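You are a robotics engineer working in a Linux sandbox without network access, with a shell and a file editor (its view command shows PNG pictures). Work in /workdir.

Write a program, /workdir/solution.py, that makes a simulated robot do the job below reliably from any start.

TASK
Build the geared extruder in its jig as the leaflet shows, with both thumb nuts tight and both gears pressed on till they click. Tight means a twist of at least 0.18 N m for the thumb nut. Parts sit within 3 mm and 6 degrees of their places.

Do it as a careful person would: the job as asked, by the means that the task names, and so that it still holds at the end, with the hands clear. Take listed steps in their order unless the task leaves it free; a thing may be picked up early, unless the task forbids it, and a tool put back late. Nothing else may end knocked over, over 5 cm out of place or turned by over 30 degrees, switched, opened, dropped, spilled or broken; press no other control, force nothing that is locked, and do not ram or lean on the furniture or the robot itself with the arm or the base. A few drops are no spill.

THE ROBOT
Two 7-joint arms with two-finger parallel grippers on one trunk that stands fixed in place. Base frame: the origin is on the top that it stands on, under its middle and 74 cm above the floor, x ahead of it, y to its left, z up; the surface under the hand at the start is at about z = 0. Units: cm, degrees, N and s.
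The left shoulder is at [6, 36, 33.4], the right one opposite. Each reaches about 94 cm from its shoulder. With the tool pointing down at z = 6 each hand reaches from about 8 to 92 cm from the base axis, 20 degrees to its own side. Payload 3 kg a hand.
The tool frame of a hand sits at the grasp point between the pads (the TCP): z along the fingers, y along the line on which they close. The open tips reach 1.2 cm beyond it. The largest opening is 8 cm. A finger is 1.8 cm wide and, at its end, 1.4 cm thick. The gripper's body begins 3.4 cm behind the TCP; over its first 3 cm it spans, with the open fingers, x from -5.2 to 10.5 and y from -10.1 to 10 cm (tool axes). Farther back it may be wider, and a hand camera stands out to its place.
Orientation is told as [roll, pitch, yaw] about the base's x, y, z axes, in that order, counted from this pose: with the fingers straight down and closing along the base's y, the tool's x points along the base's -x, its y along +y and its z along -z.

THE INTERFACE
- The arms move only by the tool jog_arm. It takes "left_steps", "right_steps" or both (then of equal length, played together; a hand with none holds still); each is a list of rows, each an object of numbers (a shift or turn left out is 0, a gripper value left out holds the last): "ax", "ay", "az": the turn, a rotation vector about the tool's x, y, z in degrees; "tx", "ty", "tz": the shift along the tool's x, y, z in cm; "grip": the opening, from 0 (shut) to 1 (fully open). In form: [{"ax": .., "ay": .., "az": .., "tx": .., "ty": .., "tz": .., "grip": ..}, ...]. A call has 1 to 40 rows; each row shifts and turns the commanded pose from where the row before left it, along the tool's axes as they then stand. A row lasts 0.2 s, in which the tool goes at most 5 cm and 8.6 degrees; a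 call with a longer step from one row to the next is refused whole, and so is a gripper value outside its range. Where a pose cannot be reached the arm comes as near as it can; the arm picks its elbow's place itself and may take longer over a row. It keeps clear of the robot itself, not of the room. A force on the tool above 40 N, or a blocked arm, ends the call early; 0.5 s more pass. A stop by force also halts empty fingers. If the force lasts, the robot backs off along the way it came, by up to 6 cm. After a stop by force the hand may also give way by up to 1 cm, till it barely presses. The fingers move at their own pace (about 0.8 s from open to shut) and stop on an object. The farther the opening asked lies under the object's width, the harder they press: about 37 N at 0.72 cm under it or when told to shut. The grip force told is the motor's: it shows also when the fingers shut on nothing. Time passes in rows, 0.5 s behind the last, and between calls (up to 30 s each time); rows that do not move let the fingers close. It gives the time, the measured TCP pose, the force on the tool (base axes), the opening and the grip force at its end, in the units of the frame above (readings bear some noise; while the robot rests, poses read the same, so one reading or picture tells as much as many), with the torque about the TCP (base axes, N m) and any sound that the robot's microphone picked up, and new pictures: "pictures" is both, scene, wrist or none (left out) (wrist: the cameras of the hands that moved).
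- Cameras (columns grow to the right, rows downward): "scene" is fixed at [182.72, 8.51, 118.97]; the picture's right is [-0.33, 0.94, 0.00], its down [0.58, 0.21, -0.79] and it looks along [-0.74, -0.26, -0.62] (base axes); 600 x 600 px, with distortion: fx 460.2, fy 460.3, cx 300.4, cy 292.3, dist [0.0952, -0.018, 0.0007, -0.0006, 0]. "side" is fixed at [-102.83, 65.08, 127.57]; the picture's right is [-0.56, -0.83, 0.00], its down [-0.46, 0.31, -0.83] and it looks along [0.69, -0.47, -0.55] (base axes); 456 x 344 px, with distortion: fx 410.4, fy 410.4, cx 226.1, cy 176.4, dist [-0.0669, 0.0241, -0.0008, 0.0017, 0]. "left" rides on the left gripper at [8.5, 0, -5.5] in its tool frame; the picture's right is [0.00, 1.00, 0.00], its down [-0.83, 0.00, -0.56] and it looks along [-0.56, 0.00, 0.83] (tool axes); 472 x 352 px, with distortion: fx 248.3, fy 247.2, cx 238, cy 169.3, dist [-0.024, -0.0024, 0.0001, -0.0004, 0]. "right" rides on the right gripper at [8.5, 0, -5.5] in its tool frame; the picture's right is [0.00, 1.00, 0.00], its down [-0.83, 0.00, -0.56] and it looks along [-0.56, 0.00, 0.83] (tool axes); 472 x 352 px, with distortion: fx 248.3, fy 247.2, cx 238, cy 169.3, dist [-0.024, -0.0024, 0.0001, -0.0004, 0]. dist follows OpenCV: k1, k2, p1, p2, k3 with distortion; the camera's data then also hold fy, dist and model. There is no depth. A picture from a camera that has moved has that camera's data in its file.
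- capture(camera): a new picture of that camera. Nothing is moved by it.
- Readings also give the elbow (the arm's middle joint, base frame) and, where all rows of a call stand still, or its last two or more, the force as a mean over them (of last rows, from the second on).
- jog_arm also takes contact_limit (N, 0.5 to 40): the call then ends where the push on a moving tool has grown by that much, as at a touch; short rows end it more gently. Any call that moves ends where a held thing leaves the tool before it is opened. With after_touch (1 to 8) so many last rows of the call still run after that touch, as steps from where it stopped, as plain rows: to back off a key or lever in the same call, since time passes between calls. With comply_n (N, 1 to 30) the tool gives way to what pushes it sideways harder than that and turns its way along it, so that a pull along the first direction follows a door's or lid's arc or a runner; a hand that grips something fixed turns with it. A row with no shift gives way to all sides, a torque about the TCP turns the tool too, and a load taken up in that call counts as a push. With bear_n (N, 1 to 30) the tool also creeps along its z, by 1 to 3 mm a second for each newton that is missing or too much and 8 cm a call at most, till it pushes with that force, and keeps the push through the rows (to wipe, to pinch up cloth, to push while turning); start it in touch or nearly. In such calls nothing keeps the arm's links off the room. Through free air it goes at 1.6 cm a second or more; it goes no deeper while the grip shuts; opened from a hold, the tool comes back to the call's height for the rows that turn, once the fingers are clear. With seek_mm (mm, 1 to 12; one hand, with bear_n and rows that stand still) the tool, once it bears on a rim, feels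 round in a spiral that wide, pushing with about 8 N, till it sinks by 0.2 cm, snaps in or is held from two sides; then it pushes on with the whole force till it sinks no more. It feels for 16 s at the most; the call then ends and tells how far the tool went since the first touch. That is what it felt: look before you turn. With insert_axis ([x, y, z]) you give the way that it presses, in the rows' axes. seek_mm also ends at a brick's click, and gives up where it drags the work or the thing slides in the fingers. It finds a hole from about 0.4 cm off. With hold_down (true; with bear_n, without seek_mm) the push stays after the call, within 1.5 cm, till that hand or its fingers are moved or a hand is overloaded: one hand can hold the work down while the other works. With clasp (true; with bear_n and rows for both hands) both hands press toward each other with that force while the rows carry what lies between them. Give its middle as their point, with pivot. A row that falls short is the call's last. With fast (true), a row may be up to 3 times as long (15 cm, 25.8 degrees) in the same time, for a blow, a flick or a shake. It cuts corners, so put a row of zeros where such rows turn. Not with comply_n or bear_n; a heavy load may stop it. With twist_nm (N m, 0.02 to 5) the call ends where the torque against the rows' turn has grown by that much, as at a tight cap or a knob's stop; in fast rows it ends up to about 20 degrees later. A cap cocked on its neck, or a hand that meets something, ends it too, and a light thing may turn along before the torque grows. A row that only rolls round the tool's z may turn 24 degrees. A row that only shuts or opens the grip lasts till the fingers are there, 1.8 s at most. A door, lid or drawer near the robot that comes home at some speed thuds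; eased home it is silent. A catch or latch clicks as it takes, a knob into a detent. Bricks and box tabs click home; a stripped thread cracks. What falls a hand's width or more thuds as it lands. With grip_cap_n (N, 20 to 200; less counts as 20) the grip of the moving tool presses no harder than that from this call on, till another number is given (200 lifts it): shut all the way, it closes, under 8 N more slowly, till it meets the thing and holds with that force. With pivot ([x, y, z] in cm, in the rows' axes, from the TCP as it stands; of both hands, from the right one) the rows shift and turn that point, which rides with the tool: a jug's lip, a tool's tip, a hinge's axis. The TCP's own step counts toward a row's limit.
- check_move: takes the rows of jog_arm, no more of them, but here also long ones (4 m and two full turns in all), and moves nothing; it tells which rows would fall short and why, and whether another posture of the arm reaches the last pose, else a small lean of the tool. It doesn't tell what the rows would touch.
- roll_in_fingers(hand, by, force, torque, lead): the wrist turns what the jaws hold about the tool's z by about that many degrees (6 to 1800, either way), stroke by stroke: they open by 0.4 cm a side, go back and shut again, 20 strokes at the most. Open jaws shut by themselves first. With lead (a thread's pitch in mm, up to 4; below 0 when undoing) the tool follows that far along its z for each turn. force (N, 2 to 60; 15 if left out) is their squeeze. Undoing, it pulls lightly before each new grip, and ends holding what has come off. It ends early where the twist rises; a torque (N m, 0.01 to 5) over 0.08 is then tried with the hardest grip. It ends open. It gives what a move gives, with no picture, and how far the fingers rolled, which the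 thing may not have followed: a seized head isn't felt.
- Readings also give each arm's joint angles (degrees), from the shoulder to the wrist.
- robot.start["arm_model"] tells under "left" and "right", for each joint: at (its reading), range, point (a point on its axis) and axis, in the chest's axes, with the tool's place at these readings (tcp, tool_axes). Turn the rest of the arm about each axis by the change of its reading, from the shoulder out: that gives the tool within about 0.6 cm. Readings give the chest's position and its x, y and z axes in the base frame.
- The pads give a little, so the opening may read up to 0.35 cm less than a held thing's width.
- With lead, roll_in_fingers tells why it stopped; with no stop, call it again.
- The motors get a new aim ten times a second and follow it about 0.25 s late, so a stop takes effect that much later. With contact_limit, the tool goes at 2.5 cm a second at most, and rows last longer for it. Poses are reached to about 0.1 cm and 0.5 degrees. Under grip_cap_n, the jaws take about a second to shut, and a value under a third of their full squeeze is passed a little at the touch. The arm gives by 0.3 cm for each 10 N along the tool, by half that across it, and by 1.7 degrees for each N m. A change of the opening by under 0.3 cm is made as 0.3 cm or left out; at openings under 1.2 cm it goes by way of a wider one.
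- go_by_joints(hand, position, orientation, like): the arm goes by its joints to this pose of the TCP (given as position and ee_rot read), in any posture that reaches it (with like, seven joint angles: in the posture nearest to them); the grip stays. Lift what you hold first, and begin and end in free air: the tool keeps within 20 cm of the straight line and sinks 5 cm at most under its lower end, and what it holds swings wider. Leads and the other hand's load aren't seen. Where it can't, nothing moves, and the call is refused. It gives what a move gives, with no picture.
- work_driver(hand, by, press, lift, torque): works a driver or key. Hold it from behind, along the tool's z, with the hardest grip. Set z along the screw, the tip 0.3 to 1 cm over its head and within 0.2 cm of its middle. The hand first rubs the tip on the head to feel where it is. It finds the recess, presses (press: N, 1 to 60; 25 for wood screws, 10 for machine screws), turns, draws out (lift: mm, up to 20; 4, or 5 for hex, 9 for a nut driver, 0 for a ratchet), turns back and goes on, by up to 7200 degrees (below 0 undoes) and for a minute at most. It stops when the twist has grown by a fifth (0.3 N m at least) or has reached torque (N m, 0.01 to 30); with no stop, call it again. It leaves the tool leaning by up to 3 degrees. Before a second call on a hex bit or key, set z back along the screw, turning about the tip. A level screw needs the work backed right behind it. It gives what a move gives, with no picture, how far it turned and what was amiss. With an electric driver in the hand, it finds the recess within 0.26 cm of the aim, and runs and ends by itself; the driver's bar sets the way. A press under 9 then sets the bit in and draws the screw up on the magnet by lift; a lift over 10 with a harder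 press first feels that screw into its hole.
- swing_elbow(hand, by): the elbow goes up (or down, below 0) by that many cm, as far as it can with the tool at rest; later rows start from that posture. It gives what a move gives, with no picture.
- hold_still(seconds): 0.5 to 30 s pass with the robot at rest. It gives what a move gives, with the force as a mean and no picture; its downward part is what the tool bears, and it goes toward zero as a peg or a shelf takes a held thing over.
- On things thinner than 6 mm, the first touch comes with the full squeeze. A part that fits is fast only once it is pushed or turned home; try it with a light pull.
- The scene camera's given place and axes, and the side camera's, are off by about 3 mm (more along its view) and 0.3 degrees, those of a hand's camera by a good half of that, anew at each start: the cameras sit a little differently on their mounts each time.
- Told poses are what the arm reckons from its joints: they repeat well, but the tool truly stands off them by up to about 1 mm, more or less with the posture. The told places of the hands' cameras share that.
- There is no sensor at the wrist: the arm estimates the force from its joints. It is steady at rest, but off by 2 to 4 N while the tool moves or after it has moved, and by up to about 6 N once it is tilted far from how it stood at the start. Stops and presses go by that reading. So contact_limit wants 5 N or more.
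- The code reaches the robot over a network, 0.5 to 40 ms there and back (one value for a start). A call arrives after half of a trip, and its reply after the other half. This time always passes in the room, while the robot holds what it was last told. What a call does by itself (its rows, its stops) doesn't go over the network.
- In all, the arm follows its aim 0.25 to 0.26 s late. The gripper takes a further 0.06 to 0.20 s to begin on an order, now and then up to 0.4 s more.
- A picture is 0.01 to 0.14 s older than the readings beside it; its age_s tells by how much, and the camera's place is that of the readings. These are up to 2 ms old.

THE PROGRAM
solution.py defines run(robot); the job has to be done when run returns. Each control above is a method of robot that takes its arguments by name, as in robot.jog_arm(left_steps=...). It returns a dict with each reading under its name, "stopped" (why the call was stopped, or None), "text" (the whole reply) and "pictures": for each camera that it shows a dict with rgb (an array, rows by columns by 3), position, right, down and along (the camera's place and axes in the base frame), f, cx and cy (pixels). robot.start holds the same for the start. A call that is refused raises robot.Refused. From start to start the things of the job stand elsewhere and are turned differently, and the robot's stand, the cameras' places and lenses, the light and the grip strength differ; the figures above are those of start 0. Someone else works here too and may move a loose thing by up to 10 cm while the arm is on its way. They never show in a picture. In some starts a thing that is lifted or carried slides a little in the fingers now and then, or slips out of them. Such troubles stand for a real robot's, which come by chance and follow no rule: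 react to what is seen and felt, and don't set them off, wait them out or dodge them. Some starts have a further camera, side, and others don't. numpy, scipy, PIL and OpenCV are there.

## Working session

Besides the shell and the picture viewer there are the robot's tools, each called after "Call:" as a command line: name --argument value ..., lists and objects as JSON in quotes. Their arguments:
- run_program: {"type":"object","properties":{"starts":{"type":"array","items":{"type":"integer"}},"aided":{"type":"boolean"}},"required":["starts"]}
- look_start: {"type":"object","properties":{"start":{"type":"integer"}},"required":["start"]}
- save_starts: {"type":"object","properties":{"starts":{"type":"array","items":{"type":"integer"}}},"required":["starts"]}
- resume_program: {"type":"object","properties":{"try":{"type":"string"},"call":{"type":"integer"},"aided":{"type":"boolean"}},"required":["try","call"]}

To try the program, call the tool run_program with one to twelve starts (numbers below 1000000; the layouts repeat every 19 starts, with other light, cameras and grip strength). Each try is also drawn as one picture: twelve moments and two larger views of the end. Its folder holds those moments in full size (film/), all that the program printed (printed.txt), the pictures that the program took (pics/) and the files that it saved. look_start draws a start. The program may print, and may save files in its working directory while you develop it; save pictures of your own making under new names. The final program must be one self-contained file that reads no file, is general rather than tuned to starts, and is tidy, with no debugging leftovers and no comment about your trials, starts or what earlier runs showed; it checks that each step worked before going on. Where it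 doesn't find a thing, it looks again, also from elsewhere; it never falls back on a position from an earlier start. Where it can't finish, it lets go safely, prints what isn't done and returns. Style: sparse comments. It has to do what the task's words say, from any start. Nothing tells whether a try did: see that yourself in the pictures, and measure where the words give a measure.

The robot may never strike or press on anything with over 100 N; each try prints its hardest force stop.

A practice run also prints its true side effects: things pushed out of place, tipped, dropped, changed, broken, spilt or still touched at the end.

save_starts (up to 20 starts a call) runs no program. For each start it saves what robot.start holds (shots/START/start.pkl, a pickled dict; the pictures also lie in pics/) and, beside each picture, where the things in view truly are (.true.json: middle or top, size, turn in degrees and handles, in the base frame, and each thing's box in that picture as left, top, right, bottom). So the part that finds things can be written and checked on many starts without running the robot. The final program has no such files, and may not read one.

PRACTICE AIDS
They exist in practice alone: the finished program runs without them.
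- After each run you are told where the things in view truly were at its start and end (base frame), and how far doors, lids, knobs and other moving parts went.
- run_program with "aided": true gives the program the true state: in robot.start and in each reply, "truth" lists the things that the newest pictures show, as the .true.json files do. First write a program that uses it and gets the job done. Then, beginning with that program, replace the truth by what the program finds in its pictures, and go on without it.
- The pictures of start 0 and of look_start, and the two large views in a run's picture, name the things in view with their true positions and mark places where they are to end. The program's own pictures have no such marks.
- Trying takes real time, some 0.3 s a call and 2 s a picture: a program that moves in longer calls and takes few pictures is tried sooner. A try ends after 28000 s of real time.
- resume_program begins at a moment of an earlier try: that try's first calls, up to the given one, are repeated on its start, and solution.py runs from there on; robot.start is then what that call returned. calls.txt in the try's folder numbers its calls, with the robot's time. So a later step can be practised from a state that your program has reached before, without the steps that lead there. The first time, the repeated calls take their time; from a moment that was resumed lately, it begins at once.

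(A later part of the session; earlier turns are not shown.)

Call:
run_program --starts '[0,1,2,6]' --aided true

```text
start 0: the program ran to its end; ended at 1437 s after 573 calls; force stops 2, the hardest at 48 N; side effects: none; picture: runs/024_start0/film.png
truly, at the start (base frame, cm): extruder motor middle [72.5, 13.0, 4.0], turned -129.0 degrees; sealed bearing middle [75.7, -3.0, 2.0], turned 180.0 degrees; drive shaft middle [64.2, -3.0, 3.4], turned 180.0 degrees; idler arm middle [73.0, -14.5, 1.8], turned 103.0 degrees; sealed bearing middle [70.2, -3.0, 2.0], turned 180.0 degrees; idler spring middle [77.8, 6.7, 1.4], turned -98.0 degrees; filament guide middle [38.6, -1.7, 1.8], turned -112.0 degrees; cover plate middle [47.7, -9.0, 2.1], turned -180.0 degrees; thumb nut middle [14.9, 1.4, 1.6], turned 125.0 degrees; thumb nut middle [22.8, -0.8, 1.6], turned 141.0 degrees; small gear middle [15.5, -12.4, 1.9], turned 83.0 degrees; large gear middle [29.5, -10.7, 1.9], turned -111.0 degrees; extruder leaflet middle [47.5, -30.2, 13.3], turned 180.0 degrees; extruder frame middle [47.7, 6.0, 3.6], turned -180.0 degrees; extruder kit board middle [47.7, -1.5, 1.0], turned -180.0 degrees
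truly, at the end (base frame, cm): extruder motor middle [50.9, 6.0, 4.5], turned -90.0 degrees; drive shaft middle [46.5, 6.0, 5.5], turned -105.0 degrees; idler arm middle [44.0, 6.8, 4.0], turned -180.0 degrees; idler spring middle [42.0, 8.0, 3.6], turned 179.0 degrees; filament guide middle [45.9, 8.8, 4.0], turned 180.0 degrees; cover plate middle [47.7, 6.1, 5.5], turned 180.0 degrees; thumb nut middle [54.3, 6.0, 6.6], turned 140.0 degrees; thumb nut middle [41.2, 6.0, 6.6], turned 176.0 degrees; small gear middle [50.9, 6.0, 7.0], turned -158.0 degrees; large gear middle [46.5, 6.0, 7.0], turned -8.0 degrees; extruder leaflet middle [47.5, -30.2, 13.3], turned 180.0 degrees
The extruder is built.
built 12

start 1: the program ran to its end; ended at 954 s after 420 calls; force stops 1, the hardest at 40 N; side effects: none; picture: runs/024_start1/film.png
truly, at the start (base frame, cm): extruder motor middle [40.8, -2.3, 4.0], turned -130.0 degrees; sealed bearing middle [75.7, -3.0, 2.0], turned -180.0 degrees; drive shaft middle [64.2, -3.0, 3.4], turned -180.0 degrees; idler arm middle [64.7, -10.1, 1.8], turned 173.0 degrees; sealed bearing middle [70.2, -3.0, 2.0], turned -180.0 degrees; idler spring middle [80.3, -12.2, 1.4], turned -8.0 degrees; filament guide middle [67.4, 14.6, 1.8], turned 55.0 degrees; cover plate middle [47.7, -9.0, 2.1], turned -180.0 degrees; thumb nut middle [25.7, 11.4, 1.6], turned 50.0 degrees; thumb nut middle [55.2, 13.9, 1.6], turned 146.0 degrees; small gear middle [46.3, -16.8, 1.9], turned 135.0 degrees; large gear middle [33.9, 12.0, 1.9], turned -109.0 degrees; extruder leaflet middle [50.7, -30.3, 13.3], turned -178.0 degrees; extruder kit board middle [47.7, -1.5, 1.0], turned -180.0 degrees; extruder frame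 middle [47.7, 6.0, 3.6], turned -180.0 degrees
truly, at the end (base frame, cm): extruder motor middle [50.9, 5.7, 4.9], turned 1.0 degrees; sealed bearing middle [34.9, -5.0, 2.1], turned 164.0 degrees; drive shaft middle [46.5, 5.6, 5.9], turned -95.0 degrees; idler arm middle [34.1, -4.8, 1.8], turned -123.0 degrees; sealed bearing middle [46.4, 5.3, 3.8], turned -125.0 degrees; idler spring middle [80.3, -12.2, 1.4], turned -8.0 degrees; filament guide middle [67.5, 14.6, 1.8], turned 55.0 degrees; cover plate middle [47.7, -9.0, 2.1], turned -180.0 degrees; thumb nut middle [25.7, 11.4, 1.6], turned 50.0 degrees; thumb nut middle [55.2, 13.9, 1.6], turned 146.0 degrees; small gear middle [46.3, -16.8, 1.9], turned 135.0 degrees; large gear middle [33.9, 12.0, 1.9], turned -109.0 degrees; extruder frame middle [47.7, 5.4, 4.0], turned -179.0 degrees; extruder kit board middle [47.7, -1.5, 1.0], turned -180.0 degrees; extruder leaflet middle [50.7, -30.3, 13.3], turned -178.0 degrees
idler bearing: the fingers met something beside it
idler bearing: the fingers met something beside it
idler bearing: the fingers met something beside it
idler bearing: the fingers met something beside it
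idler bearing: it does not go in
idler bearing: it does not go in
idler bearing: it does not go in
idler bearing: it does not go in
Stopped: the idler bearing could not be built in.
Not done: idler bearing, spring, filament guide, cover plate, first thumb nut, second thumb nut, small gear, large gear.
built 4

start 2: the program ran to its end; ended at 1875 s after 792 calls; force stops 5, the hardest at 69 N; side effects: net blue a on the floor; net blue b on the floor; net white a on the floor; net white b on the floor; net blue lead on the floor; net white lead on the floor; picture: runs/024_start2/film.png
truly, at the start (base frame, cm): extruder motor middle [60.6, -10.5, 4.0], turned -153.0 degrees; sealed bearing middle [75.7, -3.0, 2.0], turned 180.0 degrees; drive shaft middle [64.2, -3.0, 3.4], turned 180.0 degrees; idler arm middle [80.8, 3.1, 1.8], turned 154.0 degrees; sealed bearing middle [70.2, -3.0, 2.0], turned 180.0 degrees; idler spring middle [52.8, 13.0, 1.4], turned -93.0 degrees; filament guide middle [76.0, -11.9, 1.8], turned -158.0 degrees; cover plate middle [47.7, -9.0, 2.1], turned -180.0 degrees; thumb nut middle [42.8, -16.2, 1.6], turned -103.0 degrees; thumb nut middle [19.8, 11.5, 1.6], turned -120.0 degrees; small gear middle [20.1, 6.1, 1.9], turned -83.0 degrees; large gear middle [31.7, -5.6, 1.9], turned 44.0 degrees; extruder leaflet middle [47.7, -29.5, 13.3], turned 180.0 degrees; extruder frame middle [47.7, 6.0, 3.6], turned -180.0 degrees; extruder kit board middle [47.7, -1.5, 1.0], turned -180.0 degrees
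truly, at the end (base frame, cm): extruder motor middle [49.6, 11.2, 4.5], turned -56.0 degrees; sealed bearing middle [44.2, 7.6, 4.2], turned 134.0 degrees; drive shaft middle [45.9, 8.7, 5.5], turned -71.0 degrees; idler arm middle [43.4, 8.0, 4.0], turned -147.0 degrees; sealed bearing middle [45.9, 8.7, 3.4], turned -90.0 degrees; idler spring middle [41.3, 8.0, 3.6], turned 34.0 degrees; filament guide middle [43.7, 11.0, 3.7], turned -146.0 degrees; cover plate middle [46.9, 9.5, 5.5], turned -146.0 degrees; thumb nut middle [25.7, 2.0, 0.8], turned 76.0 degrees; thumb nut middle [41.5, 5.8, 7.0], turned 88.0 degrees; small gear middle [35.7, 20.5, 1.9], turned -155.0 degrees; large gear middle [50.9, 2.5, 1.9], turned 36.0 degrees; extruder leaflet middle [47.7, -29.5, 13.3], turned 180.0 degrees
first thumb nut: it does not go in
thumb nut: the arm did not get there (stopped in row 13 (right hand): the force on the tool passed its limit at 44 N (the readings are from after the stop); the commanded pose is now the measured one)
first thumb nut: it slipped out of the fingers
first thumb nut: the arm did not get there (stopped in row 10 (right hand): the force on the tool passed its limit at 44 N (the readings are from after the stop); the commanded pose is now the measured one)
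thumb nut: the arm did not get there (stopped in row 9 (right hand): the force on the tool passed its limit at 58 N (the readings are from after the stop); the commanded pose is now the measured one)
first thumb nut: it slipped out of the fingers
first thumb nut: the arm did not get there (stopped in row 13 (right hand): the force on the tool passed its limit at 51 N (the readings are from after the stop); the commanded pose is now the measured one)
thumb nut: the arm did not get there (stopped in row 5 (right hand): the force on the tool passed its limit at 69 N (the readings are from after the stop); the commanded pose is now the measured one)
first thumb nut: it slipped out of the fingers
first thumb nut: it does not go in
Stopped: the first thumb nut could not be built in.
Not done: first thumb nut, second thumb nut, small gear, large gear.
built 8

start 6: the program ran to its end; ended at 1083 s after 421 calls; force stops 2, the hardest at 45 N; side effects: none; picture: runs/024_start6/film.png
truly, at the start (base frame, cm): extruder motor middle [65.6, 12.3, 4.0], turned -95.0 degrees; sealed bearing middle [75.7, -3.0, 2.0], turned 180.0 degrees; drive shaft middle [64.2, -3.0, 3.4], turned 180.0 degrees; idler arm middle [58.0, 15.0, 1.8], turned 9.0 degrees; sealed bearing middle [70.2, -3.0, 2.0], turned 180.0 degrees; idler spring middle [61.8, 0.1, 1.4], turned -6.0 degrees; filament guide middle [60.5, -13.2, 1.8], turned -123.0 degrees; cover plate middle [47.7, -9.0, 2.1], turned -180.0 degrees; thumb nut middle [42.0, -2.8, 1.6], turned -112.0 degrees; thumb nut middle [36.1, -14.4, 1.6], turned 47.0 degrees; small gear middle [52.8, 13.9, 1.9], turned -46.0 degrees; large gear middle [19.1, -8.3, 1.9], turned 145.0 degrees; extruder leaflet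 middle [50.0, -31.6, 13.3], turned -180.0 degrees; extruder kit board middle [47.7, -1.5, 1.0], turned -180.0 degrees; extruder frame middle [47.7, 6.0, 3.6], turned -180.0 degrees
truly, at the end (base frame, cm): extruder motor middle [51.0, 5.9, 4.8], turned 0.0 degrees; sealed bearing middle [34.8, -5.0, 2.0], turned -11.0 degrees; drive shaft middle [46.6, 6.0, 5.8], turned -79.0 degrees; idler arm middle [35.6, -5.2, 1.8], turned 49.0 degrees; sealed bearing middle [46.6, 5.7, 3.8], turned -109.0 degrees; idler spring middle [61.9, 0.2, 1.4], turned -6.0 degrees; filament guide middle [60.6, -13.2, 1.8], turned -123.0 degrees; cover plate middle [47.8, -9.0, 2.1], turned 180.0 degrees; thumb nut middle [42.1, -2.8, 1.6], turned -112.0 degrees; thumb nut middle [36.1, -14.4, 1.6], turned 47.0 degrees; small gear middle [52.9, 13.9, 1.9], turned -46.0 degrees; large gear middle [19.2, -8.3, 1.9], turned 145.0 degrees; extruder leaflet middle [50.0, -31.6, 13.3], turned -180.0 degrees
idler bearing: the fingers met something beside it
idler bearing: the fingers met something beside it
idler bearing: the fingers met something beside it
idler bearing: the fingers met something beside it
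idler bearing: it does not go in
idler bearing: it does not go in
idler bearing: it does not go in
idler bearing: it does not go in
Stopped: the idler bearing could not be built in.
Not done: idler bearing, spring, filament guide, cover plate, first thumb nut, second thumb nut, small gear, large gear.
built 4
```

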